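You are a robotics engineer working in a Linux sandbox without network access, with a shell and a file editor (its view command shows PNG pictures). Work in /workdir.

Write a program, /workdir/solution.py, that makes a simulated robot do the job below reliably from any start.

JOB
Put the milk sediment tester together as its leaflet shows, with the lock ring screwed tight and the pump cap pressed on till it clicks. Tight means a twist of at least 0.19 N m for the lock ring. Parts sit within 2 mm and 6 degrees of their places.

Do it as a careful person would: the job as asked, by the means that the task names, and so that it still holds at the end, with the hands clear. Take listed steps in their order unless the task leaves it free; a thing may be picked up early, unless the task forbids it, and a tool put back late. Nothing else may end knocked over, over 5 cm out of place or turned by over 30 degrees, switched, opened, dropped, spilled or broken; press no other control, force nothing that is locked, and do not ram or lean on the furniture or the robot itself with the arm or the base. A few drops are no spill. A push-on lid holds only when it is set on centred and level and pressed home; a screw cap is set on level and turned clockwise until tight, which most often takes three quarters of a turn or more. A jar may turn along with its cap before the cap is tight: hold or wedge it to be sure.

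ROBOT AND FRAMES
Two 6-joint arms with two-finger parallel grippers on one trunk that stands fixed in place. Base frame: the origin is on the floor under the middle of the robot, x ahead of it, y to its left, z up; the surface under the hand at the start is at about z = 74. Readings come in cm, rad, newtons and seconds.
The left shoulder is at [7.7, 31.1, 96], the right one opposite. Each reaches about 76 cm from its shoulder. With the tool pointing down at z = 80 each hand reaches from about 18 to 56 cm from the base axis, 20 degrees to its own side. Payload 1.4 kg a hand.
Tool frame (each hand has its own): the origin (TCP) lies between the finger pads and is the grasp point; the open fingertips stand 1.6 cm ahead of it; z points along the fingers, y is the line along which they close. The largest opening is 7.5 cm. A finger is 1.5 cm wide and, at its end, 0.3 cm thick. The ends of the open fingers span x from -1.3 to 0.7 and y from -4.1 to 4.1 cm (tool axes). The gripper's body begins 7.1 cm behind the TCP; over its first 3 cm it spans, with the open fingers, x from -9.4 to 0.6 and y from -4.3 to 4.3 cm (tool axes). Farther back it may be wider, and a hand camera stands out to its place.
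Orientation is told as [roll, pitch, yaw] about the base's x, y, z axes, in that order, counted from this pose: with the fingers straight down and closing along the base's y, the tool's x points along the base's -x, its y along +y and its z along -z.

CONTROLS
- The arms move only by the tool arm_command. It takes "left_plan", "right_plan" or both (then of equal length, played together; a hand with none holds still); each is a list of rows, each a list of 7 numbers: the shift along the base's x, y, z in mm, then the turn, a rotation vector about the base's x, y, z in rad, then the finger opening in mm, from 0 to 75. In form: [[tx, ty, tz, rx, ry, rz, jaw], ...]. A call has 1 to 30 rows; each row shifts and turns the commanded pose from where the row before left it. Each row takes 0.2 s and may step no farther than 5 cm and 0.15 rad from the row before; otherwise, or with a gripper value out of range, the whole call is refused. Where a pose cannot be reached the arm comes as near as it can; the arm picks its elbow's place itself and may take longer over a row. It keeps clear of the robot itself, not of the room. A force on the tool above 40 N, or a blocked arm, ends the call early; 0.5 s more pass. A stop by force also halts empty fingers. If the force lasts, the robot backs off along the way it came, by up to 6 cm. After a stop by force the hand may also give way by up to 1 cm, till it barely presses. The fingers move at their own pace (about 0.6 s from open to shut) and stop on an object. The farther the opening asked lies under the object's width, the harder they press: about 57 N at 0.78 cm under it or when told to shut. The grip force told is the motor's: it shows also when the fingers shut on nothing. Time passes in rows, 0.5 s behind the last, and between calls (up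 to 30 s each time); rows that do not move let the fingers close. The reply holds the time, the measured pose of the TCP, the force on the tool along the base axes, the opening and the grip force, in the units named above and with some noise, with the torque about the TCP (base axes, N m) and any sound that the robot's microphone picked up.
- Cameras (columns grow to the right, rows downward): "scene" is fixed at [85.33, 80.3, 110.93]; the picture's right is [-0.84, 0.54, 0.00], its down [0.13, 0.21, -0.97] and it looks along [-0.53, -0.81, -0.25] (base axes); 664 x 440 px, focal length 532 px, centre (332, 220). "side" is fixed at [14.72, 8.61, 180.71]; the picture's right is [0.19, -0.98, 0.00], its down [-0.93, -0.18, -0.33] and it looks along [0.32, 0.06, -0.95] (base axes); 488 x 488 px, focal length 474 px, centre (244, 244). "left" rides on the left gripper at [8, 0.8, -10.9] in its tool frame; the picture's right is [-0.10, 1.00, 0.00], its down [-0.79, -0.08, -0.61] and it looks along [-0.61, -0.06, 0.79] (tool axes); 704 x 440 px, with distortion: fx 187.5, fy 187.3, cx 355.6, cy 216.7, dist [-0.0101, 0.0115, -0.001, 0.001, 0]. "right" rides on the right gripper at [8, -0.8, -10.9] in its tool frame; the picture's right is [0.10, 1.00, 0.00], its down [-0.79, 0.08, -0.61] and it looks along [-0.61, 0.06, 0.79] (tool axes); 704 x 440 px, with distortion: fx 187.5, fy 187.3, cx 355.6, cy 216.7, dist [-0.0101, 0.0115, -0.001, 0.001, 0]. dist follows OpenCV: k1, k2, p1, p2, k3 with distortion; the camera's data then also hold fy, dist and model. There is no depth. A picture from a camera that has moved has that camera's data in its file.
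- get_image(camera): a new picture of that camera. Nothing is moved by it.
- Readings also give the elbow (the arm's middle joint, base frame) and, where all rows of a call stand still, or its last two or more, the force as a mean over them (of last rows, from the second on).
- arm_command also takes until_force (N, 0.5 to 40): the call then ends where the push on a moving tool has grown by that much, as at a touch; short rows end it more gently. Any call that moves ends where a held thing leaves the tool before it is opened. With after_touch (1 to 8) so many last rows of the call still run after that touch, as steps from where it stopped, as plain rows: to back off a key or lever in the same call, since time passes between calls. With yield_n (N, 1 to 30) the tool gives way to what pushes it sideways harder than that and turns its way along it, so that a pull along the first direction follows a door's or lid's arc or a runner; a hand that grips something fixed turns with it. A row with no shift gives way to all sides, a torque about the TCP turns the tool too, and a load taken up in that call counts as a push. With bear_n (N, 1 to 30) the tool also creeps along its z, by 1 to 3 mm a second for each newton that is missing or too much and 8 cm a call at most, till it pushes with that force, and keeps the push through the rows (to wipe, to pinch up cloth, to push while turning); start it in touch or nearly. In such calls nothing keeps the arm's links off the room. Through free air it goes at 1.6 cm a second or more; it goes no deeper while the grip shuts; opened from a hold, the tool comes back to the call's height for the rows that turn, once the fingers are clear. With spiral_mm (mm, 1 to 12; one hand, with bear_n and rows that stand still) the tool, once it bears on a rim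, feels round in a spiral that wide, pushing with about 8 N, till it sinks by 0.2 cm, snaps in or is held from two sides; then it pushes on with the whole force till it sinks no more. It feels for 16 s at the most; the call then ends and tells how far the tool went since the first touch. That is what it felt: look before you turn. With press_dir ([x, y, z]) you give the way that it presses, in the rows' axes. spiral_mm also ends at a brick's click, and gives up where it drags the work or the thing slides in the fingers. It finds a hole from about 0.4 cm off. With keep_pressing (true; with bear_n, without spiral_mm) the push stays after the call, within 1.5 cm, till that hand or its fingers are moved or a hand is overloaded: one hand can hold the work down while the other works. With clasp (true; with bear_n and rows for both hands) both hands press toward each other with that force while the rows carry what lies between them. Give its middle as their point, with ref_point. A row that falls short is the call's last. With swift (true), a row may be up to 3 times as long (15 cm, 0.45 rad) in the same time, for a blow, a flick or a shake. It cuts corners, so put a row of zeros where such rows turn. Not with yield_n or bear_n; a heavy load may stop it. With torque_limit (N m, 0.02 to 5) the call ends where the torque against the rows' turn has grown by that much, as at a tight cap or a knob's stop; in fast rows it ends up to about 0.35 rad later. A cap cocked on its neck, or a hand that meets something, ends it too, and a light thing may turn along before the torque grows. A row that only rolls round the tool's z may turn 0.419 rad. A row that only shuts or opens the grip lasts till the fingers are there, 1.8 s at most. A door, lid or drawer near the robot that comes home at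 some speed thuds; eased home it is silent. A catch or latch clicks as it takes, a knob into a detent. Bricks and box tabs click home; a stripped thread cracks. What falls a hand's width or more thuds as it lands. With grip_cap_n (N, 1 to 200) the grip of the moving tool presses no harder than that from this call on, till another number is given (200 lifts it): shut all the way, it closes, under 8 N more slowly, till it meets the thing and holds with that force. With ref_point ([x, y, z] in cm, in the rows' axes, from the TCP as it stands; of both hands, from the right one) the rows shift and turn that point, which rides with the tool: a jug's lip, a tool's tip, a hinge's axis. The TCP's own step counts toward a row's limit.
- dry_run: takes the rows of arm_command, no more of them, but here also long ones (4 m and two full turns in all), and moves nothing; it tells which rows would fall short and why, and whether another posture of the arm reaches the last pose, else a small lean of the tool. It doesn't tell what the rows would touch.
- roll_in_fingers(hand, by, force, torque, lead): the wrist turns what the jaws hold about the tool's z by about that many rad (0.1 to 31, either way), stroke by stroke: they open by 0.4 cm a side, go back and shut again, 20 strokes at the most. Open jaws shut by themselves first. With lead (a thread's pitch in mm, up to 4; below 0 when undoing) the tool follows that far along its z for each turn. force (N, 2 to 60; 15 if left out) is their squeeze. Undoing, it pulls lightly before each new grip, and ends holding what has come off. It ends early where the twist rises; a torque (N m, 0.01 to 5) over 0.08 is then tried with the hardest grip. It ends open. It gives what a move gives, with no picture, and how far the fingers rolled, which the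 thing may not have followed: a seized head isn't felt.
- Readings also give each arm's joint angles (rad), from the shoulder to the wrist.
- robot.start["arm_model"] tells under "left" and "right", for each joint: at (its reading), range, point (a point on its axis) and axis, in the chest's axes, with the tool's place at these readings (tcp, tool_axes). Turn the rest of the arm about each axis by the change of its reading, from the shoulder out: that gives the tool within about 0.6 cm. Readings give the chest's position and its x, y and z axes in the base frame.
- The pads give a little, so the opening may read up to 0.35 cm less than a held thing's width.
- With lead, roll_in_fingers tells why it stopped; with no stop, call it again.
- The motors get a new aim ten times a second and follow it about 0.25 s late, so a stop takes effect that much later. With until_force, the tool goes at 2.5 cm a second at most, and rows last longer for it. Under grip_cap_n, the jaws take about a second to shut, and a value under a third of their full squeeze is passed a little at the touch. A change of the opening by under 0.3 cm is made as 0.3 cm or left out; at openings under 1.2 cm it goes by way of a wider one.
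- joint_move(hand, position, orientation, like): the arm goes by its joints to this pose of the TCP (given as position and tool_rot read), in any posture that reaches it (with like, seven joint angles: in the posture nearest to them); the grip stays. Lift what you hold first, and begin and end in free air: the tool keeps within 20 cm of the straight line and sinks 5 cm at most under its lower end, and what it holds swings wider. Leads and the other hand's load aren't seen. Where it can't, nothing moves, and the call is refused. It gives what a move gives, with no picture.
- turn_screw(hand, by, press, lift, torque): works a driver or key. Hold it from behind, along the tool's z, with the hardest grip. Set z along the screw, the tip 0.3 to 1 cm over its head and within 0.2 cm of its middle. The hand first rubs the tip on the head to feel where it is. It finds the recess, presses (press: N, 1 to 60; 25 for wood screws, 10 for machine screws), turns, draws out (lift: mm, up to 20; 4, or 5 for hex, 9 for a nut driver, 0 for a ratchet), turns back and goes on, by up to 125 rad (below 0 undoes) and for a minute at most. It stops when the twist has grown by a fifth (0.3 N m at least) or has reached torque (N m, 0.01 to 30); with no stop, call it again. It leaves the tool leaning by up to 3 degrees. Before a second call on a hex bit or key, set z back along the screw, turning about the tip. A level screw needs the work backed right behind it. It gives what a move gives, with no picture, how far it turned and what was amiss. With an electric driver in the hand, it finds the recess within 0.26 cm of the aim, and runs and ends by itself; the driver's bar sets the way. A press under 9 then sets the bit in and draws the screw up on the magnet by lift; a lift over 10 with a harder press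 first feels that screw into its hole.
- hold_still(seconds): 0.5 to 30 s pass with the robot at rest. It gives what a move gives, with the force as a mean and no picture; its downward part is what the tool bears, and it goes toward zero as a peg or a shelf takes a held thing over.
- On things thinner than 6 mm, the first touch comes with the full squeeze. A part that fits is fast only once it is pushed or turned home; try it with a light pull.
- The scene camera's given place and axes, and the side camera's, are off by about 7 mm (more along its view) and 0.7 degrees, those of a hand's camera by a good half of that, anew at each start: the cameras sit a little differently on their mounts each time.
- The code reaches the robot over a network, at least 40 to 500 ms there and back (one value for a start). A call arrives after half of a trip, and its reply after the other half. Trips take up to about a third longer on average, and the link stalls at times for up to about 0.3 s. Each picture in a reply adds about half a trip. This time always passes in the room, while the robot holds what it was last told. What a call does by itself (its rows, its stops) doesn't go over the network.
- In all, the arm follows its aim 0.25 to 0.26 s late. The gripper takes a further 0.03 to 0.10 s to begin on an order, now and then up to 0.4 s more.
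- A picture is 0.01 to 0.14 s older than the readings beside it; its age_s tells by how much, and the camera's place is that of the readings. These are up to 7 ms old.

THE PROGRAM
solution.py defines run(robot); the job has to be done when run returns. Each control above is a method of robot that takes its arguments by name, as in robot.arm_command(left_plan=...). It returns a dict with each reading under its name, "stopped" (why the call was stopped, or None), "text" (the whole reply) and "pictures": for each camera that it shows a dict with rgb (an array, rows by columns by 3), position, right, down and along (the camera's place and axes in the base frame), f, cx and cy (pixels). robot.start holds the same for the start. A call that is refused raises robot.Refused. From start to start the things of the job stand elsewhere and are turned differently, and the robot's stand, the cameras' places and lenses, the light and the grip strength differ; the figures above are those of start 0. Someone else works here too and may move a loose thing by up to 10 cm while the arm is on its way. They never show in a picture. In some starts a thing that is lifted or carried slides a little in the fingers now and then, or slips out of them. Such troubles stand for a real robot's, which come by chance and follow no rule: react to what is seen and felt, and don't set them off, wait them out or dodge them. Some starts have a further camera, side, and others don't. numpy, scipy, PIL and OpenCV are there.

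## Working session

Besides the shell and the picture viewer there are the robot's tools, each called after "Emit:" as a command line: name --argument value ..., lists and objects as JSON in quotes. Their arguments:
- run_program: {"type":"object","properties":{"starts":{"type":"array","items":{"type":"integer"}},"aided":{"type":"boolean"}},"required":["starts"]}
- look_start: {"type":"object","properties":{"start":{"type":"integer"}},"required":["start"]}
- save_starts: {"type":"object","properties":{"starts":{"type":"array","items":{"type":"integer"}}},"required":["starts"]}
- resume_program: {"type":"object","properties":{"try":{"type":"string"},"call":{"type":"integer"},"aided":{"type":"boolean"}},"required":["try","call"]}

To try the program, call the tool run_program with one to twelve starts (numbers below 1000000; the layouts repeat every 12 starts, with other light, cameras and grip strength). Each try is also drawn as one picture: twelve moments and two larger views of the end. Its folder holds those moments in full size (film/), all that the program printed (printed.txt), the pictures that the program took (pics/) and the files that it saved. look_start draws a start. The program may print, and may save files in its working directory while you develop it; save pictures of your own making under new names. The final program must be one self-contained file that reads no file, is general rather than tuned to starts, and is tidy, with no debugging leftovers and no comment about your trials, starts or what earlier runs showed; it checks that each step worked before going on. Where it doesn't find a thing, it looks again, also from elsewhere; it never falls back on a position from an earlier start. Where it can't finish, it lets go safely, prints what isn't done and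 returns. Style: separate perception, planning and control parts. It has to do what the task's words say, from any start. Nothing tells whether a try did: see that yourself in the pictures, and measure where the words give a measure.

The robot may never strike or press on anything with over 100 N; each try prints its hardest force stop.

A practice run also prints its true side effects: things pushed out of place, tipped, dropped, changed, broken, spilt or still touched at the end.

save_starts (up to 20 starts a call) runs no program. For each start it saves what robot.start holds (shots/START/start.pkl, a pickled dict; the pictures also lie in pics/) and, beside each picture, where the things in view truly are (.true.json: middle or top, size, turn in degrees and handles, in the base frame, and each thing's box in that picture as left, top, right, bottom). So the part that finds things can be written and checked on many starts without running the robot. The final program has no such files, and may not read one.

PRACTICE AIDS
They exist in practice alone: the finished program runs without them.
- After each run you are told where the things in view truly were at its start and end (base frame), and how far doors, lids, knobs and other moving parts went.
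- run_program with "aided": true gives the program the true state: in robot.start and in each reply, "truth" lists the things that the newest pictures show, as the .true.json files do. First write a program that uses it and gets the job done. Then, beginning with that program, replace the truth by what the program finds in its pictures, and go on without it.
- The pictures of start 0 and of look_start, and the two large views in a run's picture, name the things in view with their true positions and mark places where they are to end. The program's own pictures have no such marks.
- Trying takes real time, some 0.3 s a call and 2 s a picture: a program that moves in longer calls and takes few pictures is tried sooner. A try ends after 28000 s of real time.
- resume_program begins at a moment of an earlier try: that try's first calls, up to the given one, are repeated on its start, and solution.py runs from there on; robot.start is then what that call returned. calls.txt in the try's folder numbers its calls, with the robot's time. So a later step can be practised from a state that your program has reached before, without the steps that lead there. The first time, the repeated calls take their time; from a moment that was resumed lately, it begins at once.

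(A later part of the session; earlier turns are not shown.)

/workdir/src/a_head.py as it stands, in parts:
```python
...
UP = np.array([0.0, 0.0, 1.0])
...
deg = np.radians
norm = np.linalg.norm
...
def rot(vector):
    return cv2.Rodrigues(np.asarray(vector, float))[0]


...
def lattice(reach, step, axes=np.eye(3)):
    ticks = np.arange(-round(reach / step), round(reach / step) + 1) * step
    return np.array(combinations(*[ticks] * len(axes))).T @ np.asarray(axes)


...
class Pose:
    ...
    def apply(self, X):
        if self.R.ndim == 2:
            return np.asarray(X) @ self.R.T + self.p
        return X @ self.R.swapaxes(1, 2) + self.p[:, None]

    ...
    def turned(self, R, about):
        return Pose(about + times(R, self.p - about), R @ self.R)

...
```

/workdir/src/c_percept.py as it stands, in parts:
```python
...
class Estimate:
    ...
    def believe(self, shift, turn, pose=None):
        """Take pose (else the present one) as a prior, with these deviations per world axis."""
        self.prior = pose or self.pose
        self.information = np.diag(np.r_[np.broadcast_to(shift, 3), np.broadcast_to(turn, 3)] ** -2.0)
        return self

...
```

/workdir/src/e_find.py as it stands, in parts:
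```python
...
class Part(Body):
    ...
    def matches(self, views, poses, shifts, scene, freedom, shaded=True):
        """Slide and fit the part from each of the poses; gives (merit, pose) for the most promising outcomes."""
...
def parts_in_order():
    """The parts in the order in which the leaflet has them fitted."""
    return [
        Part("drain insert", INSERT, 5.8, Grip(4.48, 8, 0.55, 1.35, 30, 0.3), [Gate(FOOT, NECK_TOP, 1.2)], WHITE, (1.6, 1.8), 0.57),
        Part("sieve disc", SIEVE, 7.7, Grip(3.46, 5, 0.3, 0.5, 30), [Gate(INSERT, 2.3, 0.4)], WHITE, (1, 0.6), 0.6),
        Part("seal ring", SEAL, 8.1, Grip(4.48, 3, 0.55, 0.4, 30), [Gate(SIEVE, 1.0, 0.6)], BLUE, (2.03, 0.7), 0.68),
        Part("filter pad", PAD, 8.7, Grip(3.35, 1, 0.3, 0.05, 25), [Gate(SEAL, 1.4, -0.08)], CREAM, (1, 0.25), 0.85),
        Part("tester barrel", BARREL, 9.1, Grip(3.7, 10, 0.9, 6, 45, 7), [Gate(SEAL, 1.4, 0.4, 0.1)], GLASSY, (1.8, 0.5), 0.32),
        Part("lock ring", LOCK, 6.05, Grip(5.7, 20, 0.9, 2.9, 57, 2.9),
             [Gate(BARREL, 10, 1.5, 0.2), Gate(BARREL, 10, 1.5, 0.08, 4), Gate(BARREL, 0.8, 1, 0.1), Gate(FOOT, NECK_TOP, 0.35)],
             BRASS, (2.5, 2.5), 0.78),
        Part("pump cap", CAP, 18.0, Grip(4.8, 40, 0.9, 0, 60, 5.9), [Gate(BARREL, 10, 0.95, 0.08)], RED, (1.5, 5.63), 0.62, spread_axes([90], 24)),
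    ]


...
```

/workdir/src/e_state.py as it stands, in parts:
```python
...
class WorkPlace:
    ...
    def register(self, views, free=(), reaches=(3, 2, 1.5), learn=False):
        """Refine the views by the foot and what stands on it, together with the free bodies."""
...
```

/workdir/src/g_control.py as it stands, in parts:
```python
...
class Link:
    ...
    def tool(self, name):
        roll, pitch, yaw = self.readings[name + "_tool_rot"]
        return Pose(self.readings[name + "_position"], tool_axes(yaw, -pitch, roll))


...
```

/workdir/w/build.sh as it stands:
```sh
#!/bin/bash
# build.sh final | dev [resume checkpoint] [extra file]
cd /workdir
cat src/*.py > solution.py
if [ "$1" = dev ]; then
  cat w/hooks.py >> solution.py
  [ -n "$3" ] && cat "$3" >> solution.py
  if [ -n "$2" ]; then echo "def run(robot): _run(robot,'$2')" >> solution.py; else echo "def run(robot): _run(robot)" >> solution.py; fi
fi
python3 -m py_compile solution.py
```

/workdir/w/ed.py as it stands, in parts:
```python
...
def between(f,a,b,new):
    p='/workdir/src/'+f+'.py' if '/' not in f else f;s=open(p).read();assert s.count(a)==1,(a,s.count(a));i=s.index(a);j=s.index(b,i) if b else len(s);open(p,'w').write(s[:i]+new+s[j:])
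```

```bash
cd /workdir; cat src/h_job.py
```

```text
# ======================================================================================
# Control: the job
# ======================================================================================

class Assembler:
    # Poses from which the left hand takes in the bench: x, y, z, heading, tilt, lean. The right one mirrors them.
    SURVEY = [(31, 29, 96, 15, 10, 0), (37, 27, 92, -20, 28, -15), (36, 15, 92, 25, 15, 10),
              (33, 6, 94, -10, 16, 0), (37, 9, 93, -55, 30, 15), (30, 18, 99, -20, 35, -10)]
    PARKED = (29, 33, 99, 0, 12, 0)
    REGIONS = [(-8, 0, 1), (-3, -20, 1), (-3, 20, 1), (8, -10, 1), (8, 10, 1), (-14, -14, 1), (-14, 14, 1), (0, -33, 1), (0, 33, 1)]
    PATIENCE = 20  # steps for one part
    TWIST = 0.45  # N m beyond the joints' friction: well over the 0.19 that is asked for

    def __init__(self, robot):
        self.link, self.place = Link(robot), WorkPlace()
        self.hands = left, right = [Hand(self.link, name) for name in HANDS]
        left.other, right.other = right, left
        self.views = []  # taken since anything was last moved
        self.random = np.random.default_rng(0)  # varies the viewpoints of repeated searches

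    # ---- moving about

    def space(self, hand, other_joints=None):
        """The room for a hand; it stays over the height of any part whose place is unknown."""
        unknown = [max(part.shape.height, 2 * part.shape.radius) for part in self.place.parts if part.pose is None]
        other = ArmBulk(hand.other, hand.other.joints if other_joints is None else other_joints)
        return Space(hand, [*obstacles(self.place, hand.load), other], hand.opening, hand.load, BENCH + max([0, *unknown]))

    def travel(self, hand, goal):
        if isinstance(goal, Pose):
            goal = hand.errors.readings_for(goal)
        if np.abs(goal - hand.joints).max() < 0.03:
            return
        for joints in plan_route(self.space(hand), hand.joints, goal):
            hand.move([joints])
            if norm(hand.pose.p - hand.errors.tool(joints).p) > 1.0:
                hand.move([joints])
            if norm(hand.pose.p - hand.errors.tool(joints).p) > 2.0:
                raise Failure(f"the {hand.name} arm did not get where it was sent")

    def take_station(self, hand, station):
        x, y, z, heading, tilt, lean = station
        self.travel(hand, Pose((x, hand.side * y, z), tool_axes(deg(hand.side * heading), deg(tilt), deg(hand.side * lean))))

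    def park(self, hand):
        self.take_station(hand, self.PARKED)

    def look(self, hand):
        self.link.rest()
        return hand.view()

    # ---- finding things

    def survey(self):
        for hand in self.hands:
            hand.calibrate_camera()
            self.park(hand)
        for shift in ((0, 0, 0), (3, -4, 3)):
            for hand in self.hands:
                for station in self.SURVEY:
                    self.take_station(hand, np.add(station, (*shift, 0, 0, 0)))
                    self.views.append(self.look(hand))
                self.park(hand)
            if self.place.calibrate(self.views):
                break
        else:
            raise Failure("the tester's foot was not found")
        for part in sorted(self.place.parts, key=lambda part: (part.shape is SIEVE, -part.clarity)):
            self.place.search(part, self.views)

    def lose(self, part):
        self.place.lose(part)
        self.views = []

    def look_at(self, point):
        """Take in the surroundings of a point with each hand that can."""
        for hand in self.hands:
            self.park(hand.other)
            hand.set_jaw(hand.SLIM)
            try:
                probe = hand.view(hand.first_shot[0])
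                joints = plan_viewpoint(self.space(hand), probe, point + lattice(2, 2), self.place.things, [20, 25, 32, 40], [45, 60, 32])
            except Failure:
                continue
            self.travel(hand, joints)
            self.views.append(self.look(hand))
            self.place.register(self.views[-1:], reaches=(4, 2, 1.5), learn=True)

    def seek(self, part):
        """Find a part: look where it is suspected, else all over the work place."""
        place, visited, suspect = self.place, [], part.last_seen
        if suspect is not None and part is place.next_part and norm((suspect - place.foot.pose.p)[:2]) < 8:
            self.views = []
            self.look_at(place.seat_of(part).p + UP)
            if len(self.views) > 1 and self.take_stock(part, self.views) is None or part.pose is not None:
                return
        regions = list(place.foot.pose.apply(np.add(self.REGIONS, self.random.uniform(-2, 2, 3) * (1, 1, 0))))
        while True:
            if self.views:
                merit, pose = place.search(part, self.views[-14:])
                if part.pose is not None:
                    return
                suspect = pose.apply(UP * part.core[1]) if merit > 0.45 and len(visited) < 10 else None
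            if suspect is None or any(norm(suspect - point) < 4 for point in visited):
                if not regions:
                    raise Failure("it was not found")
                suspect = regions.pop(0)
            visited.append(suspect)
            self.look_at(suspect)

    # ---- picking and setting down

    def take_hold(self, part, transfer):
        hand, planned = transfer.hand, part.pose
        self.park(hand.other)
        grasp = planned @ transfer.hold
        hand.set_jaw(transfer.opening)
        self.travel(hand, grasp.shifted(6 * way_out(grasp)))
        for distance, reach in ((2.5, 1.5), (0.0, 0.6), (0.0, 0.3), (0.0, 0.3), (0.0, 0.3)):
            view = self.look(hand)
            if not self.place.track(part, [view], reach, learn=reach > 0.5):
                self.lose(part)
                self.back_off(hand, 6)
                raise Failure("it is no longer where it was seen")
            if norm(part.pose.p - planned.p) > 1.2 or angle_between(part.pose.axis, planned.axis) > deg(10):
                self.back_off(hand, 6)
                raise Failure("it lies otherwise than it seemed")
            grasp = part.pose @ transfer.hold
            miss = grasp.shifted(distance * way_out(grasp)).minus(view.tool)
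            tolerance = np.array([0.12, 0.12, min(0.12 * part.shape.height, 0.15)]) + 0.1 * distance
            if (np.abs(miss[:3]) < tolerance + 0.04).all():
                break
            hand.settle(hand.pose.stepped(miss), tolerance)
        self.views, hand.load, part.in_hand = [], part, hand.pose.inverse @ part.pose
        hand.shut(part.grip.force)
        if not hand.holds(part):
            raise Failure("the fingers missed it")
        part.in_hand.p[1] = 0

    def pick(self, part, transfer):
        self.take_hold(part, transfer)
        transfer.hand.glide(transfer.hand.pose.shifted(3 * UP))
        self.measure_held(transfer.hand, [transfer.hand])

    def measure_held(self, hand, lookers):
        views = [looker.view() for looker in lookers]
        if self.place.track_held(hand.load, views) < 0.28:
            raise Failure("it is not in the fingers as it should be")
        return views[0].tool

    def back_off(self, hand, distance):
        hand.glide(hand.pose.shifted(distance * way_out(hand.pose)), 1.5)

    def let_go(self, hand, distance=4):
        part, hand.load = hand.load, None
        part.pose = hand.pose @ part.in_hand
        hand.set_jaw(max(hand.opening, part.grip.width) + 1.3)
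        self.back_off(hand, distance)

    def setting(self, hand, goals, rise):
        space = Space(hand, obstacles(self.place, hand.load), hand.load.grip.width + 1.3)
        return plan_setting(space, hand, hand.load, goals, rise)

    def set_down(self, hand, goals):
        """Lay the held part on the bench."""
        part = hand.load
        self.park(hand.other)
        end = self.setting(hand, goals, 3)
        self.travel(hand, end.shifted(3 * UP))
        for height in (0.6, -0.1):
            tool = self.measure_held(hand, [hand])
            goal = Body(part.shape, end @ part.in_hand)
            hand.glide(hand.pose.stepped(end.shifted(UP * (BENCH + height - lowest(goal))).minus(tool)))
        self.let_go(hand)

    # ---- fitting

    def bring_over(self, hand):
        """Carry the held part over its seat and have the other hand watch from the side. Gives the tool's axes."""
        part, watcher = hand.load, hand.other
        rise = entry_rise(self.place, part)
        end = self.setting(hand, [self.place.seat_of(part)], rise)
        self.travel(hand, end.shifted(rise * UP))
        part.pose = hand.pose @ part.in_hand
        watcher.set_jaw(watcher.SLIM)
        sweep = [hand.errors.readings_for(end.shifted(shift)) for shift in access(end, rise)]
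        targets = self.place.foot.pose.apply([2.3 * level(k) + UP * z for k in range(6) for z in (part.seat, part.seat + rise - 2)])
        loose = [thing for thing in self.place.parts if thing is not part and thing not in self.place.stack and thing.pose is not None]
        joints = plan_viewpoint(self.space(watcher, sweep), watcher.view(watcher.first_shot[0]), targets, loose,
                                [18, 21, 24, 28], [24, 14, 35], heading_of(end.R[:, 1]) - np.pi / 2)
        self.travel(watcher, joints)
        self.place.register([self.look(watcher), hand.view()], reaches=(4, 2, 1.5), learn=True)
        return end.R

    def offset_from(self, hand, gate):
        """Measure, with both cameras, how the held part stands to a gate. Gives the tool's pose and the offset."""
        tool = self.measure_held(hand, [hand, hand.other])
        return tool, hand.load.pose.apply(UP * gate.own) - self.place.middle_of(gate)

    def line_up(self, hand, gate, axes):
        """Bring the held part upright and nearly in line over a gate. Gives the tool's axes for that, and the offset."""
        part = hand.load
        for _ in range(5):
            tool, offset = self.offset_from(hand, gate)
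            if angle_between(axes @ part.in_hand.axis, UP) > deg(1):
                axes = rot_between(axes @ part.in_hand.axis, UP) @ axes
            if norm(offset[:2]) < 0.3 and offset[2] > 0.3 and angle_between(part.pose.axis, UP) < deg(1.8):
                return axes, offset
            over = self.place.middle_of(gate) + UP * max(offset[2], 1.0)
            goal = Pose(over - axes @ part.in_hand.apply(UP * gate.own), axes)
            hand.settle(hand.pose.stepped(goal.minus(tool)), (0.15, 0.15, 0.3))
        raise Failure("it can't be lined up")

    def pass_gate(self, hand, gate, axes):
        """Lower the held part through a gate, and try again until it is through and well centred."""
        part = hand.load
        for attempt in range(8):
            axes, offset = self.line_up(hand, gate, axes)
            for depth in (-0.45, gate.depth):
                if offset[2] > 0.15 - depth:
                    point = part.in_hand.apply(UP * gate.own)
                    hand.sink(point, hand.pose.apply(point) - offset, depth, gate.play)
                    offset = self.offset_from(hand, gate)[1]
            through = offset[2] < (-0.5 * gate.depth if gate.depth > 0 else 0.3)
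            if through and (part.shape in (LOCK, CAP) or norm(offset[:2]) < 0.08 + 0.01 * attempt):
                return axes
            hand.lift(0.8)
        raise Failure("it does not go in")

    def take_stock(self, part, views):
        """See how a part has come to sit on the stack, and count it in if all is well. Else gives the fault."""
        if self.place.inspect(part, views) < 0.5:
            self.place.lose(part)
            return "it is not on the tester"
        fault = self.place.fault_of(part)
        if fault is None:
            self.place.add_to_stack(part)
        return fault

    def fit_in(self, hand):
        part, axes = hand.load, self.bring_over(hand)
        for gate in part.gates:
            axes = self.pass_gate(hand, gate, axes)
        self.let_go(hand)
        fault = self.take_stock(part, [self.look(hand), hand.other.view()])
        if fault:
            raise Failure(fault)

    # ---- fastening

    def wind_up(self, hand, arc, axis_point, twist):
        """Follow an arc in small steps until the twist, measured at rest, is reached; tells whether it was."""
        for leg in zip(arc, arc[1:]):
            if hand.command(hand.steps(np.array(leg), 1.5) + [STILL] * 3):
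                break
            if hand.twist(axis_point) > twist:
                return True
        return False

    def screw(self, ring):
        """Turn the ring clockwise, stroke by stroke, until it is down and tight."""
        hand, stroke = plan_strokes(self.place, ring, self.hands)
        self.park(hand.other)
        hand.set_jaw(7.5)
        start = stroke[0].shifted(UP * (ring.pose.p[2] - BENCH))
        self.travel(hand, start.shifted(6 * way_out(start)))
        snug = False
        for count in range(round(500 / len(stroke.p))):
            view, friction = self.look(hand), min(abs(hand.twist(ring.pose.p)), 0.25)
            self.place.register([view], reaches=(4, 2))
            self.place.register([view], [ring.believe((0.03, 0.03, 0.2), 0.01)], learn=count == 0)
            height = ring.pose.p[2] - self.place.foot.pose.p[2]
            hand.settle(hand.pose.stepped(stroke[0].shifted(UP * height).minus(view.tool)), (0.12, 0.12, 0.2))
            arc = hand.errors.readings_for(stroke.shifted(UP * (height - 0.1)))
            hand.shut(30)
            if not hand.holds(ring):
                break
            if not snug and height > ring.seat + 0.04:
                snug = bool(hand.command(hand.steps(arc, 1.5), torque_limit=self.TWIST))
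            else:
                snug, ring.to_fasten = False, not self.wind_up(hand, arc, ring.pose.p, self.TWIST + friction)
            hand.set_jaw(7.5)
            if not ring.to_fasten:
                break
            hand.move(arc[norm(arc - hand.joints, axis=1).argmin()::-1], 2.0)
        hand.set_jaw(7.5)
        self.back_off(hand, 6)
        if ring.to_fasten or height > ring.seat + 0.3:
            ring.to_fasten = True
            self.lose(ring)
            raise Failure("it is not down and tight")

    def press(self, cap):
        """Take the cap by its collar and push it straight down until it clicks, by setting the command beyond it."""
        transfer = plan_press(self.place, cap, self.hands)
        self.take_hold(cap, transfer)
        hand, heard, force = transfer.hand, len(self.link.sounds), 0
        joints = hand.joints
        give = -0.01 * hand.arm.jacobian(joints + hand.errors.values[:6], cap.pose.p)[2] / hand.arm.STIFFNESS
        for push in range(7, 29, 3):
            stopped = hand.command(hand.steps(joints + np.outer([force, push], give), 0.8) + [STILL] * 3)
            force = 0 if stopped else push
            if stopped or len(self.link.sounds) > heard:
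                break
        if force:
            hand.command(hand.steps(joints + np.outer([force, 0], give), 1.5) + [STILL] * 2)
        self.let_go(hand, 7)
        cap.to_fasten = not any("snap" in sound or "click" in sound for sound in self.link.sounds[heard:])
        if cap.to_fasten:
            self.lose(cap)
            raise Failure("it did not click")

    # ---- the sequence

    def free_hands(self):
        """Lay down what a hand still holds, and note what one has lost."""
        for hand in self.hands:
            part = hand.load
            if part is not None and hand.holds(part):
                hand.glide(hand.pose.shifted(3 * UP))
                self.set_down(hand, list(stages(self.place, part, [hand])))
            elif part is not None:
                self.let_go(hand)
                self.lose(part)
                part.last_seen[2] = BENCH + 1.5

    def advance(self):
        """Take the next step, from whatever state the work is in."""
        self.free_hands()
        lost, part = [part for part in self.place.parts if part.pose is None], self.place.next_part
        if lost:
            self.seek(lost[0])
        elif part in self.place.stack:
            (self.screw if part.shape is LOCK else self.press)(part)
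        else:
            transfer = plan_transfer(self.place, part, self.hands)
            self.pick(part, transfer)
            if transfer.stage is None:
                self.fit_in(transfer.hand)
            else:
                self.set_down(transfer.hand, [transfer.stage])

    def assemble(self):
        steps = dict.fromkeys(self.place.parts, 0)
        while (part := self.place.next_part) is not None and steps[part] < self.PATIENCE:
            steps[part] += 1
            try:
                self.advance()
            except Failure as failure:
                print(f"{part.name}: {failure}")

    def withdraw(self):
        for action in (self.free_hands, *(functools.partial(self.park, hand) for hand in self.hands * 2)):
            try:
                action()
            except Failure as failure:
                print(f"while withdrawing: {failure}")

    def run(self):
        try:
            self.survey()
            self.assemble()
        except Failure as failure:
            print(failure)
        self.withdraw()
        undone = [part.name for part in self.place.parts if part not in self.place.stack or part.to_fasten]
        print("Not done: " + ", ".join(undone) if undone else "The tester is assembled.")


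def run(robot):
    Assembler(robot).run()
```

```bash
cd /workdir; cat w/t32.py w/dbg.py w/ed.py w/t25.py; export OMP_NUM_THREADS=1 OPENBLAS_NUM_THREADS=1; cd w; time python3 t32.py 028_start5 track_held 2>&1 | tail -50
```

```text
from dbg import *
# re-run snapshots of one kind: est - true
run=sys.argv[1];snap(run,1)
for n,s in SN[run].items():
    if s[1] not in sys.argv[2].split(',') or (len(sys.argv)>3 and not int(sys.argv[3])<=n<=int(sys.argv[4])): continue
    P,a,k,T=snap(run,n);refresh(P);part,views=a[:2];t=time.time()
    if s[1] in('inspect','search'): a=a[:2]
    r=getattr(P,s[1])(*a,**k)
    pres=' '.join('%s %.2f'%(p.name[:4],x) for p in P.parts if p is not part and p.pose is not None and p not in P.stack for x in [P.presence(p,views[0])] if x is not None)
    print(n,s[1],part.name[:6],len(views),r if s[1]=='track' else '','%.2f'%part.merit(views,part,P.others(part),True),((part.middle-T[part.name]['centre'])*10).round(1),'%.1fs'%(time.time()-t),pres)
from lib import *
import time
exec(compile(open('/workdir/w/hooks.py').read(),'hooks','exec'))
_CONST={id(v):k for k,v in list(globals().items()) if isinstance(v,(Turned,Group,Colour)) or k=='_new'}
def records(f):
    out=[]
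    with open(f,'rb') as fh:
        while True:
            try: out.append(pickle.load(fh))
            except (EOFError,pickle.UnpicklingError): return out
def rundir(r): return glob.glob(f'/workdir/runs/{r}')[0]
SN={}
def snap(r,n):
    if r not in SN: SN[r]={s[0]:s for s in records(rundir(r)+'/snaps.pkl')}
    s=SN[r][n];P,a,k=_loads(s[2]);return P,a,k,s[3]
def rec(r): return records(rundir(r)+'/rec.pkl')
START=pickle.load(open('/workdir/shots/5/start.pkl','rb'))
ARMS={n:Arm(START['arm_model'][n],np.array(START['chest position'])) for n in HANDS}
def rpose(r,n):
    roll,pitch,yaw=r[n+'_tool_rot'];return Pose(r[n+'_position'],tool_axes(yaw,-pitch,roll))
S_=_S;loads=_loads
import os
def refresh(P):
    fresh={p.name:p for p in parts_in_order()}
    for p in P.parts:
        for k in('grip','gates','clarity','core','probes','colour'): setattr(p,k,getattr(fresh[p.name],k))
def sub(f,old,new):
    p='/workdir/src/'+f+'.py' if '/' not in f else f;s=open(p).read();assert s.count(old)==1,(f,s.count(old),old[:60]);open(p,'w').write(s.replace(old,new))
def between(f,a,b,new):
    p='/workdir/src/'+f+'.py' if '/' not in f else f;s=open(p).read();assert s.count(a)==1,(a,s.count(a));i=s.index(a);j=s.index(b,i) if b else len(s);open(p,'w').write(s[:i]+new+s[j:])
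from dbg import *
# show snapshots: run n1 n2 ...   (each view plain and with overlay)
ims=[];half=float(os.environ.get('H',0));size=int(os.environ.get('S',300))
for n in map(int,sys.argv[2:]):
    P,a,k,T=snap(sys.argv[1],n);name=SN[sys.argv[1]][n][1];part,views=a[:2];refresh(P)
    r=getattr(P,name)(*a,**k);sc=P.others(part)
    t=T.get(part.name)
    if part.pose is None: part.pose=r[1]
    print(n,name,r if name!='search' else r[0],'edges %.2f n=%.0f'%agreement(views,part,sc),'colour %.2f'%part.colour.votes(views,part.pose.apply(part.probes),sc,True).mean(),t and (part.middle-t['centre'])*10,t and t['tilt'])
    for v in views[:2]:
        o=[Outline(v,b,P.things) for b in P.things]
        for oo in ((),o): ims.append(zoomv(v,part.middle,half or max(3.5,part.shape.height*.7),oo,size))
mont(ims,min(len(ims),4),'a.png')
6 track_held tester 1  1.10 [ 0.   0.1 -0.1] 0.5s 
7 track_held tester 2  1.05 [ 0.4 -0.9 -1. ] 1.0s 
8 track_held tester 2  1.03 [ 0.5 -0.7 -0.2] 0.5s 
9 track_held tester 2  0.97 [ 0.4 -0.5 -0.1] 0.5s 
10 track_held tester 2  0.97 [-0.3 -0.5  0.1] 0.5s 
11 track_held tester 2  1.00 [ 0.5 -0.3 -0.2] 0.5s 
12 track_held tester 2  0.99 [-0.3 -1.2 -0.6] 0.6s 
13 track_held tester 2  1.03 [ 0.3 -0.3 -0.1] 0.6s 
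14 track_held tester 2  1.04 [ 1.  -0.6 -0.5] 0.5s 
22 track_held lock r 1  0.82 [-0.2 -1.6  4.3] 0.4s 
23 track_held lock r 2  0.57 [ 3.9  1.  -0.8] 0.8s 
24 track_held lock r 2  0.75 [ 1.5  0.3 -1.2] 0.8s 
25 track_held lock r 2  0.65 [ 3.4 -1.6 -1.1] 0.7s 
26 track_held lock r 2  0.74 [ 2.3 -0.4 -0.7] 0.7s 
27 track_held lock r 2  0.70 [ 0.9  0.1 -0.8] 0.7s pump 1.19
28 track_held lock r 2  0.70 [ 0.7  0.  -0.8] 0.7s pump 1.20
29 track_held lock r 2  0.76 [ 1.4 -0.4 -0.6] 0.7s pump 1.21
30 track_held lock r 2  0.85 [ 1.4 -0.2 -1.4] 0.5s pump 1.22
31 track_held lock r 2  0.86 [ 1.4 -0.2 -1.4] 0.5s pump 1.23
32 track_held lock r 2  0.81 [ 0.9 -0.4 -1.2] 0.5s pump 1.23
33 track_held lock r 2  0.79 [ 0.9  0.5 -0.9] 0.8s pump 1.22
34 track_held lock r 2  0.79 [ 0.8 -0.4 -1. ] 0.8s pump 1.22
35 track_held lock r 2  0.82 [ 0.4 -0.1 -1.1] 0.5s pump 1.22
36 track_held lock r 2  0.85 [-0.1  0.1 -0.5] 0.6s pump 1.23
41 track_held pump c 1  0.97 [-2.6  0.  -2.6] 0.3s 
42 track_held pump c 2  0.78 [ 5.8  2.2 -0.4] 0.6s 
43 track_held pump c 2  0.67 [ 5.1  2.6 -0.5] 0.6s 
44 track_held pump c 2  0.81 [ 0.6  1.  -1.8] 0.5s 
real	0m18.212s
user	0m17.748s
sys	0m0.322s
```

```bash
cd /workdir; export OMP_NUM_THREADS=1 OPENBLAS_NUM_THREADS=1; cd w; python3 - <<'E'
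from ed import *
between('e_state','        merit = part.merit(views, part, scene, shaded=True)\n        slid','        return part.merit(views, part, scene, shaded=True)\n\n    def add_to','''        stereo, found = len(views) > 1, [(part.merit(views, part, scene, shaded=True), part.pose)]
        if stereo:
            found = part.matches(views, [part.pose], lattice(0.8, 0.16), scene, (0.15, 0.03))
        merit, pose = max(found, key=lambda match: match[0] - 0.1 * norm(match[1].p - part.pose.p))
        if merit < 0.8:
            swung = [pose.turned(rot(angle * tool.R[:, 1]), tool.apply(UP)) for angle in deg([0, 8, -8, 17, -17, 28, -28])]
            slid = part.matches(views, swung, lattice(1.4, 0.2, tool.R.T[::2]), scene, (0.15, 0.04))
            pose = max([(merit + (0.05 if stereo else 0.15), pose), *slid], key=first)[1]
        if pose is not part.pose:
            part.pose = pose
            self.register(views, [part.believe(0.15, 0.03), *self.stack[-4:]])
            part.in_hand = views[0].tool.inverse @ part.pose
''')
E
cd ..; w/build.sh dev; cd w; cat lib.py | head -20; time python3 t32.py 028_start5 track_held 2>&1 | tail -50
```

```text
import glob,pickle,sys
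sys.path.insert(0,'/workdir/w')
for _f in sorted(glob.glob('/workdir/src/*.py')): exec(compile(open(_f).read(),_f,'exec'))
from mont import mont
np.set_printoptions(precision=2,suppress=True,linewidth=200)
def zoomv(v,c,half,outlines=(),out=480,gam=0.75,found=False):
    "virtual upright pinhole view centred on c"
    c=np.array(c,float);z=c-v.pose.p;dist=norm(z);z=z/dist;x=unit(np.cross(z,UP));V=np.array([x,np.cross(z,x),z]).T
    f=out/2/(half/dist);g=(np.arange(out)-out/2)/f
    D=np.stack([*np.meshgrid(g,g),np.ones((out,out))],-1)@V.T
    uv=v.project(v.pose.p+D*10).astype(np.float32)
    im=cv2.remap(v.rgb[:,:,::-1].copy(),uv,None,cv2.INTER_CUBIC);im=(255*(im/255.)**gam).astype(np.uint8)
    for o in outlines:
        if o.view is not v or not len(o.points): continue
        P=(o.place()[0]-v.pose.p)@V
        for a in P[:,:2]/P[:,2:]*f+out/2: cv2.circle(im,tuple(np.round(a*4).clip(-1e5,1e5).astype(int).tolist()),4,(0,0,255),-1,cv2.LINE_AA,2)
    return im
def overlay(v,outlines,k=1.4):
    im=cv2.resize(v.rgb[:,:,::-1],None,fx=k,fy=k,interpolation=cv2.INTER_CUBIC)
    for o in outlines:
6 track_held tester 1  1.10 [ 0.   0.1 -0.1] 0.4s 
7 track_held tester 2  1.05 [ 0.4 -0.9 -1. ] 0.8s 
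8 track_held tester 2  1.03 [ 0.4 -0.7 -0.2] 0.8s 
9 track_held tester 2  0.97 [ 0.4 -0.5 -0.1] 0.8s 
10 track_held tester 2  0.98 [-0.3 -0.6  0.1] 0.8s 
11 track_held tester 2  1.00 [ 0.5 -0.3 -0.2] 0.8s 
12 track_held tester 2  0.99 [-0.3 -1.2 -0.6] 0.8s 
13 track_held tester 2  1.03 [ 0.3 -0.3 -0.1] 0.8s 
14 track_held tester 2  1.04 [ 1.  -0.6 -0.5] 0.8s 
22 track_held lock r 1  0.82 [-0.2 -1.6  4.3] 0.4s 
23 track_held lock r 2  0.72 [ 0.6  0.3 -0.9] 0.9s 
24 track_held lock r 2  0.75 [ 1.5  0.2 -1.2] 0.9s 
25 track_held lock r 2  0.74 [ 1.3 -1.7 -1.4] 0.9s 
26 track_held lock r 2  0.74 [ 1.1 -0.8 -0.8] 0.9s 
27 track_held lock r 2  0.73 [ 0.6  0.9 -0.8] 0.9s pump 1.19
28 track_held lock r 2  0.71 [ 0.7  0.  -0.7] 0.8s pump 1.20
29 track_held lock r 2  0.76 [ 1.4 -0.4 -0.6] 0.8s pump 1.21
30 track_held lock r 2  0.85 [ 1.4 -0.2 -1.4] 0.6s pump 1.22
31 track_held lock r 2  0.86 [ 1.4 -0.2 -1.4] 0.6s pump 1.22
32 track_held lock r 2  0.81 [ 0.9 -0.4 -1.2] 0.6s pump 1.23
33 track_held lock r 2  0.79 [ 0.9  0.5 -0.9] 0.9s pump 1.22
34 track_held lock r 2  0.79 [ 0.8 -0.4 -1. ] 0.9s pump 1.22
35 track_held lock r 2  0.82 [ 0.3 -0.2 -1.1] 0.6s pump 1.22
36 track_held lock r 2  0.85 [-0.1  0.1 -0.5] 0.6s pump 1.23
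41 track_held pump c 1  0.97 [-2.6  0.  -2.6] 0.3s 
42 track_held pump c 2  0.90 [ 2.6 -0.6 -1.3] 0.6s 
43 track_held pump c 2  0.73 [ 1.8 -0.7 -2.9] 0.8s 
44 track_held pump c 2  0.81 [ 0.8  1.1 -1.8] 0.6s 
real	0m22.135s
user	0m21.669s
sys	0m0.475s
```

```bash
cd /workdir/w; export OMP_NUM_THREADS=1 OPENBLAS_NUM_THREADS=1; S=380 python3 t25.py 028_start5 42 43 25
```

```text
42 track_held 0.9020896298337332 edges 0.56 n=218 colour 0.57 [ 2.57 -0.63 -1.32] 1
43 track_held 0.7287060434447086 edges 0.45 n=225 colour 0.57 [ 1.75 -0.65 -2.9 ] 1
25 track_held 0.7412013488015382 edges 0.58 n=260 colour 0.78 [ 1.28 -1.73 -1.38] 0
```

View /workdir/w/a.png

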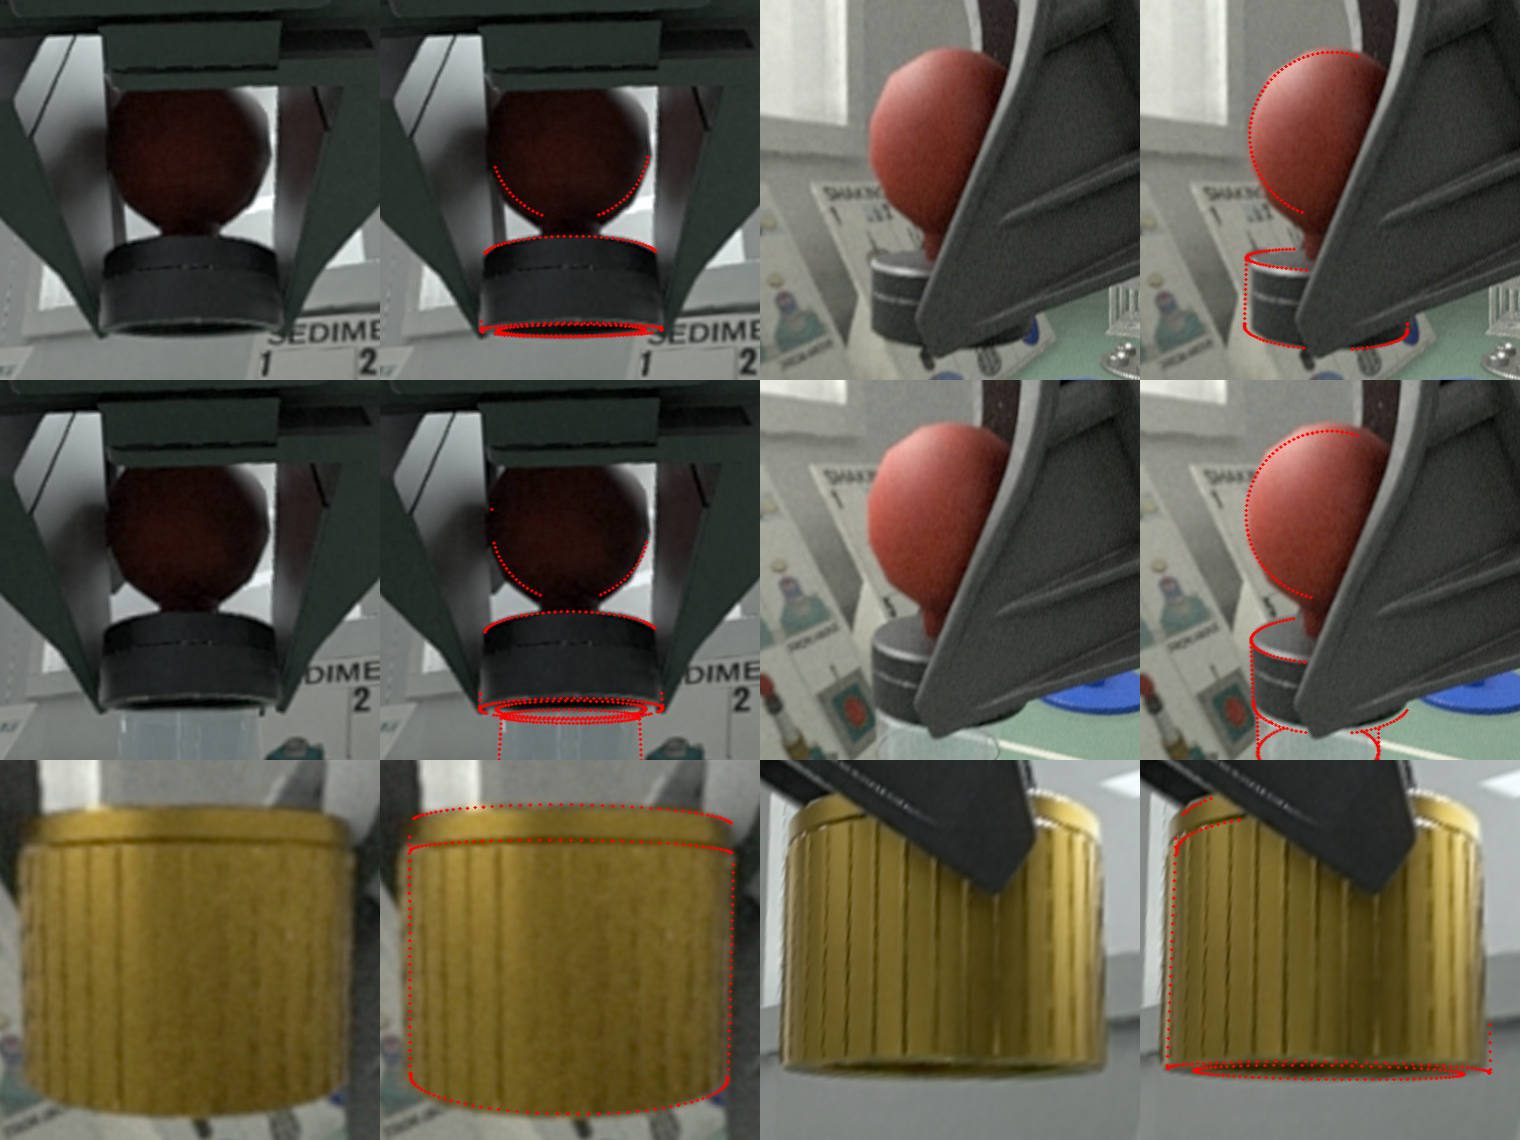

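```bash
cd /workdir; sed -i 's/BRASS, (2.5, 2.5), 0.78)/BRASS, (2.5, 2.5), 0.68)/' src/e_find.py; w/build.sh dev
```

```text
(no output)
```

Emit:
run_program --starts '[0,3,4,5]' --aided true

```text
start 0: the program ran to its end; ended at 1247 s after 887 calls; force stops 0; side effects: none; picture: runs/031_start0/film.png
truly, at the start (base frame, cm): drain insert middle [59.2, 19.8, 75.1], turned -151.0 degrees; sieve disc middle [59.4, 9.6, 76.7], turned -125.0 degrees; seal ring middle [42.6, 3.3, 74.7], turned -149.0 degrees; filter pad middle [55.0, 14.6, 76.4], turned -140.0 degrees; tester barrel middle [34.6, -6.0, 79.0], turned -52.0 degrees; lock ring middle [38.8, -29.3, 76.2], turned -174.0 degrees; pump cap middle [50.0, -15.2, 76.4], turned -169.0 degrees; clamp knob middle [16.6, -27.2, 75.1], turned -135.0 degrees; rubber stopper middle [12.5, -34.4, 75.9], turned -135.0 degrees; stand cover middle [20.9, -43.5, 75.5], turned -135.0 degrees
truly, at the end (base frame, cm): drain insert middle [50.8, -1.4, 80.9], turned 172.0 degrees; sieve disc middle [50.8, -1.5, 82.2], turned 169.0 degrees; seal ring middle [50.8, -1.5, 82.8], turned -168.0 degrees; filter pad middle [50.7, -1.4, 82.9], turned -173.0 degrees; tester barrel middle [50.8, -1.5, 88.1], turned -48.0 degrees; lock ring middle [50.9, -1.4, 82.3], turned -165.0 degrees; pump cap middle [50.8, -1.5, 96.0], turned -128.0 degrees; clamp knob middle [16.6, -27.2, 75.1], turned -135.0 degrees; stand cover middle [20.9, -43.5, 75.5], turned -135.0 degrees; rubber stopper middle [12.5, -34.4, 75.9], turned -135.0 degrees; leaflet middle [33.1, -61.4, 87.3], turned -135.0 degrees
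[176] sieve disc: it can't be lined up
[196] sieve disc: it is no longer where it was seen
[232] sieve disc: it slipped out of the fingers
[887] The tester is assembled.
[887] TRUE off drai [0 1 0] siev [0 0 0] seal [0 0 0] filt [-1  1  0] test [0 0 0] lock [1 1 0] pump [0 0 0]
[887] END real 565s cpu 96s stack 7

start 3: the program ran to its end; ended at 1731 s after 1286 calls; force stops 0; side effects: none; picture: runs/031_start3/film.png
truly, at the start (base frame, cm): drain insert middle [52.8, -18.9, 75.1], turned -74.0 degrees; sieve disc middle [54.4, 8.6, 76.7], turned -86.0 degrees; seal ring middle [55.0, 19.7, 74.7], turned -30.0 degrees; filter pad middle [49.1, 9.1, 76.4], turned -86.0 degrees; tester barrel middle [43.0, -13.4, 79.0], turned -11.0 degrees; lock ring middle [42.9, -33.4, 76.2], turned 9.0 degrees; pump cap middle [62.0, -24.2, 76.4], turned -130.0 degrees; test sample middle [44.0, 46.0, 78.0], turned -90.0 degrees; test sample middle [44.0, 38.5, 78.0], turned -90.0 degrees; test sample middle [44.0, 53.5, 78.0], turned -90.0 degrees; rubber stopper middle [42.8, -55.5, 75.9], turned -90.0 degrees; test sample middle [51.5, 46.0, 78.0], turned -90.0 degrees; test sample middle [51.5, 38.5, 78.0], turned -90.0 degrees; rubber stopper middle [42.8, -61.5, 75.9], turned -90.0 degrees; test sample middle [51.5, 53.5, 78.0], turned -90.0 degrees; rubber stopper middle [48.0, -55.5, 75.9], turned -90.0 degrees
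truly, at the end (base frame, cm): drain insert middle [57.0, -5.0, 80.9], turned -39.0 degrees; sieve disc middle [57.1, -4.9, 82.2], turned -77.0 degrees; seal ring middle [57.1, -4.9, 82.8], turned -81.0 degrees; filter pad middle [57.1, -4.9, 82.9], turned -103.0 degrees; tester barrel middle [57.0, -5.0, 88.1], turned 9.0 degrees; lock ring middle [57.0, -5.0, 82.3], turned 61.0 degrees; pump cap middle [57.0, -5.0, 96.0], turned -127.0 degrees; test sample middle [44.0, 38.5, 78.0], turned -90.0 degrees; test sample middle [44.0, 46.0, 78.0], turned -90.0 degrees; test sample middle [51.5, 38.5, 78.0], turned -90.0 degrees; test sample middle [44.0, 53.5, 78.0], turned -90.0 degrees; test sample middle [51.5, 46.0, 78.0], turned -90.0 degrees; rubber stopper middle [42.8, -55.5, 75.9], turned -90.0 degrees; clamp knob middle [51.0, -47.5, 75.1], turned -90.0 degrees; test sample middle [51.5, 53.5, 78.0], turned -90.0 degrees; test sample middle [59.0, 38.5, 78.0], turned -90.0 degrees
[460] sieve disc: it does not go in
[1286] The tester is assembled.
[1286] TRUE off drai [0 0 0] siev [1 1 0] seal [1 1 0] filt [1 1 0] test [0 0 0] lock [0 0 0] pump [0 0 0]
[1286] END real 837s cpu 127s stack 7

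start 4: the program ran to its end; ended at 1254 s after 906 calls; force stops 0; side effects: none; picture: runs/031_start4/film.png
truly, at the start (base frame, cm): drain insert middle [47.5, 17.7, 75.1], turned 166.0 degrees; sieve disc middle [50.2, 4.2, 76.7], turned -97.0 degrees; seal ring middle [41.1, -5.5, 74.7], turned -24.0 degrees; filter pad middle [43.0, 4.0, 76.4], turned -90.0 degrees; tester barrel middle [43.6, -15.8, 79.0], turned 2.0 degrees; lock ring middle [49.7, -35.6, 76.2], turned -146.0 degrees; pump cap middle [62.6, -6.9, 76.4], turned 169.0 degrees; test sample middle [39.0, 41.0, 78.0], turned -90.0 degrees; test sample middle [39.0, 48.5, 78.0], turned -90.0 degrees; test sample middle [39.0, 33.5, 78.0], turned -90.0 degrees; test sample middle [46.5, 41.0, 78.0], turned -90.0 degrees; test sample middle [46.5, 48.5, 78.0], turned -90.0 degrees; test sample middle [46.5, 33.5, 78.0], turned -90.0 degrees; test sample middle [54.0, 48.5, 78.0], turned -90.0 degrees; test sample middle [54.0, 33.5, 78.0], turned -90.0 degrees; test sample middle [61.5, 41.0, 78.0], turned -90.0 degrees
truly, at the end (base frame, cm): drain insert middle [52.0, -10.0, 80.9], turned 126.0 degrees; sieve disc middle [52.0, -10.0, 82.2], turned -103.0 degrees; seal ring middle [52.0, -10.0, 82.8], turned -33.0 degrees; filter pad middle [52.0, -10.0, 82.9], turned -99.0 degrees; tester barrel middle [51.9, -9.9, 88.1], turned -5.0 degrees; lock ring middle [52.0, -10.0, 82.3], turned -101.0 degrees; pump cap middle [62.6, -6.9, 76.4], turned 169.0 degrees; test sample middle [39.0, 33.5, 78.0], turned -90.0 degrees; test sample middle [39.0, 41.0, 78.0], turned -90.0 degrees; test sample middle [46.5, 33.5, 78.0], turned -90.0 degrees; test sample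 middle [39.0, 48.5, 78.0], turned -90.0 degrees; test sample middle [46.5, 41.0, 78.0], turned -90.0 degrees; test sample middle [46.5, 48.5, 78.0], turned -90.0 degrees; test sample middle [54.0, 33.5, 78.0], turned -90.0 degrees; clamp knob middle [46.0, -52.5, 75.1], turned -90.0 degrees; test sample middle [54.0, 48.5, 78.0], turned -90.0 degrees
[893] pump cap: it is no longer where it was seen
[905] pump cap: there is no way to take hold of it
[905] pump cap: there is no way to take hold of it
[905] pump cap: there is no way to take hold of it
[905] pump cap: there is no way to take hold of it
[905] pump cap: there is no way to take hold of it
[905] pump cap: there is no way to take hold of it
[905] pump cap: there is no way to take hold of it
[905] pump cap: there is no way to take hold of it
[905] pump cap: there is no way to take hold of it
[905] pump cap: there is no way to take hold of it
[905] pump cap: there is no way to take hold of it
[905] pump cap: there is no way to take hold of it
[905] pump cap: there is no way to take hold of it
[905] pump cap: there is no way to take hold of it
[905] pump cap: there is no way to take hold of it
[905] pump cap: there is no way to take hold of it
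[905] pump cap: there is no way to take hold of it
[905] pump cap: there is no way to take hold of it
[906] Not done: pump cap
[906] TRUE off drai [0 0 0] siev [0 0 0] seal [0 0 0] filt [0 0 0] test [-1  1  0] lock [0 0 0] pump [ 106   31 -196]
[906] END real 596s cpu 126s stack 6

start 5: the program ran to its end; ended at 1793 s after 1378 calls; force stops 0; side effects: none; picture: runs/031_start5/film.png
truly, at the start (base frame, cm): drain insert middle [61.4, -13.3, 75.1], turned 22.0 degrees; sieve disc middle [50.4, 4.3, 76.7], turned -92.0 degrees; seal ring middle [53.7, 13.7, 74.7], turned 133.0 degrees; filter pad middle [42.8, 4.2, 76.4], turned -89.0 degrees; tester barrel middle [54.9, -35.5, 79.0], turned -140.0 degrees; lock ring middle [39.8, -15.3, 76.2], turned 7.0 degrees; pump cap middle [44.7, -28.2, 76.4], turned 99.0 degrees; test sample middle [39.0, 41.0, 78.0], turned -90.0 degrees; test sample middle [39.0, 33.5, 78.0], turned -90.0 degrees; test sample middle [39.0, 48.5, 78.0], turned -90.0 degrees; test sample middle [46.5, 41.0, 78.0], turned -90.0 degrees; test sample middle [46.5, 33.5, 78.0], turned -90.0 degrees; test sample middle [46.5, 48.5, 78.0], turned -90.0 degrees; test sample middle [54.0, 33.5, 78.0], turned -90.0 degrees; test sample middle [54.0, 48.5, 78.0], turned -90.0 degrees; clamp knob middle [46.0, -52.5, 75.1], turned -90.0 degrees
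truly, at the end (base frame, cm): drain insert middle [51.9, -10.0, 80.9], turned 52.0 degrees; sieve disc middle [51.9, -10.1, 82.2], turned -107.0 degrees; seal ring middle [51.9, -10.0, 82.8], turned 98.0 degrees; filter pad middle [51.9, -10.0, 82.9], turned -99.0 degrees; tester barrel middle [51.9, -10.0, 88.1], turned -83.0 degrees; lock ring middle [52.0, -10.0, 82.3], turned 37.0 degrees; pump cap middle [51.9, -10.0, 96.0], turned -140.0 degrees; test sample middle [39.0, 33.5, 78.0], turned -90.0 degrees; test sample middle [39.0, 41.0, 78.0], turned -90.0 degrees; test sample middle [46.5, 33.5, 78.0], turned -90.0 degrees; test sample middle [39.0, 48.5, 78.0], turned -90.0 degrees; test sample middle [46.5, 41.0, 78.0], turned -90.0 degrees; test sample middle [46.5, 48.5, 78.0], turned -90.0 degrees; test sample middle [54.0, 33.5, 78.0], turned -90.0 degrees; clamp knob middle [46.0, -52.5, 75.1], turned -90.0 degrees; test sample middle [54.0, 48.5, 78.0], turned -90.0 degrees
[933] tester barrel: it does not go in
[1378] The tester is assembled.
[1378] TRUE off drai [-1  0  0] siev [-1 -1  0] seal [-1  0  0] filt [-1  0  0] test [-1  0  0] lock [0 0 0] pump [-1  0  0]
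[1378] END real 960s cpu 155s stack 7
```

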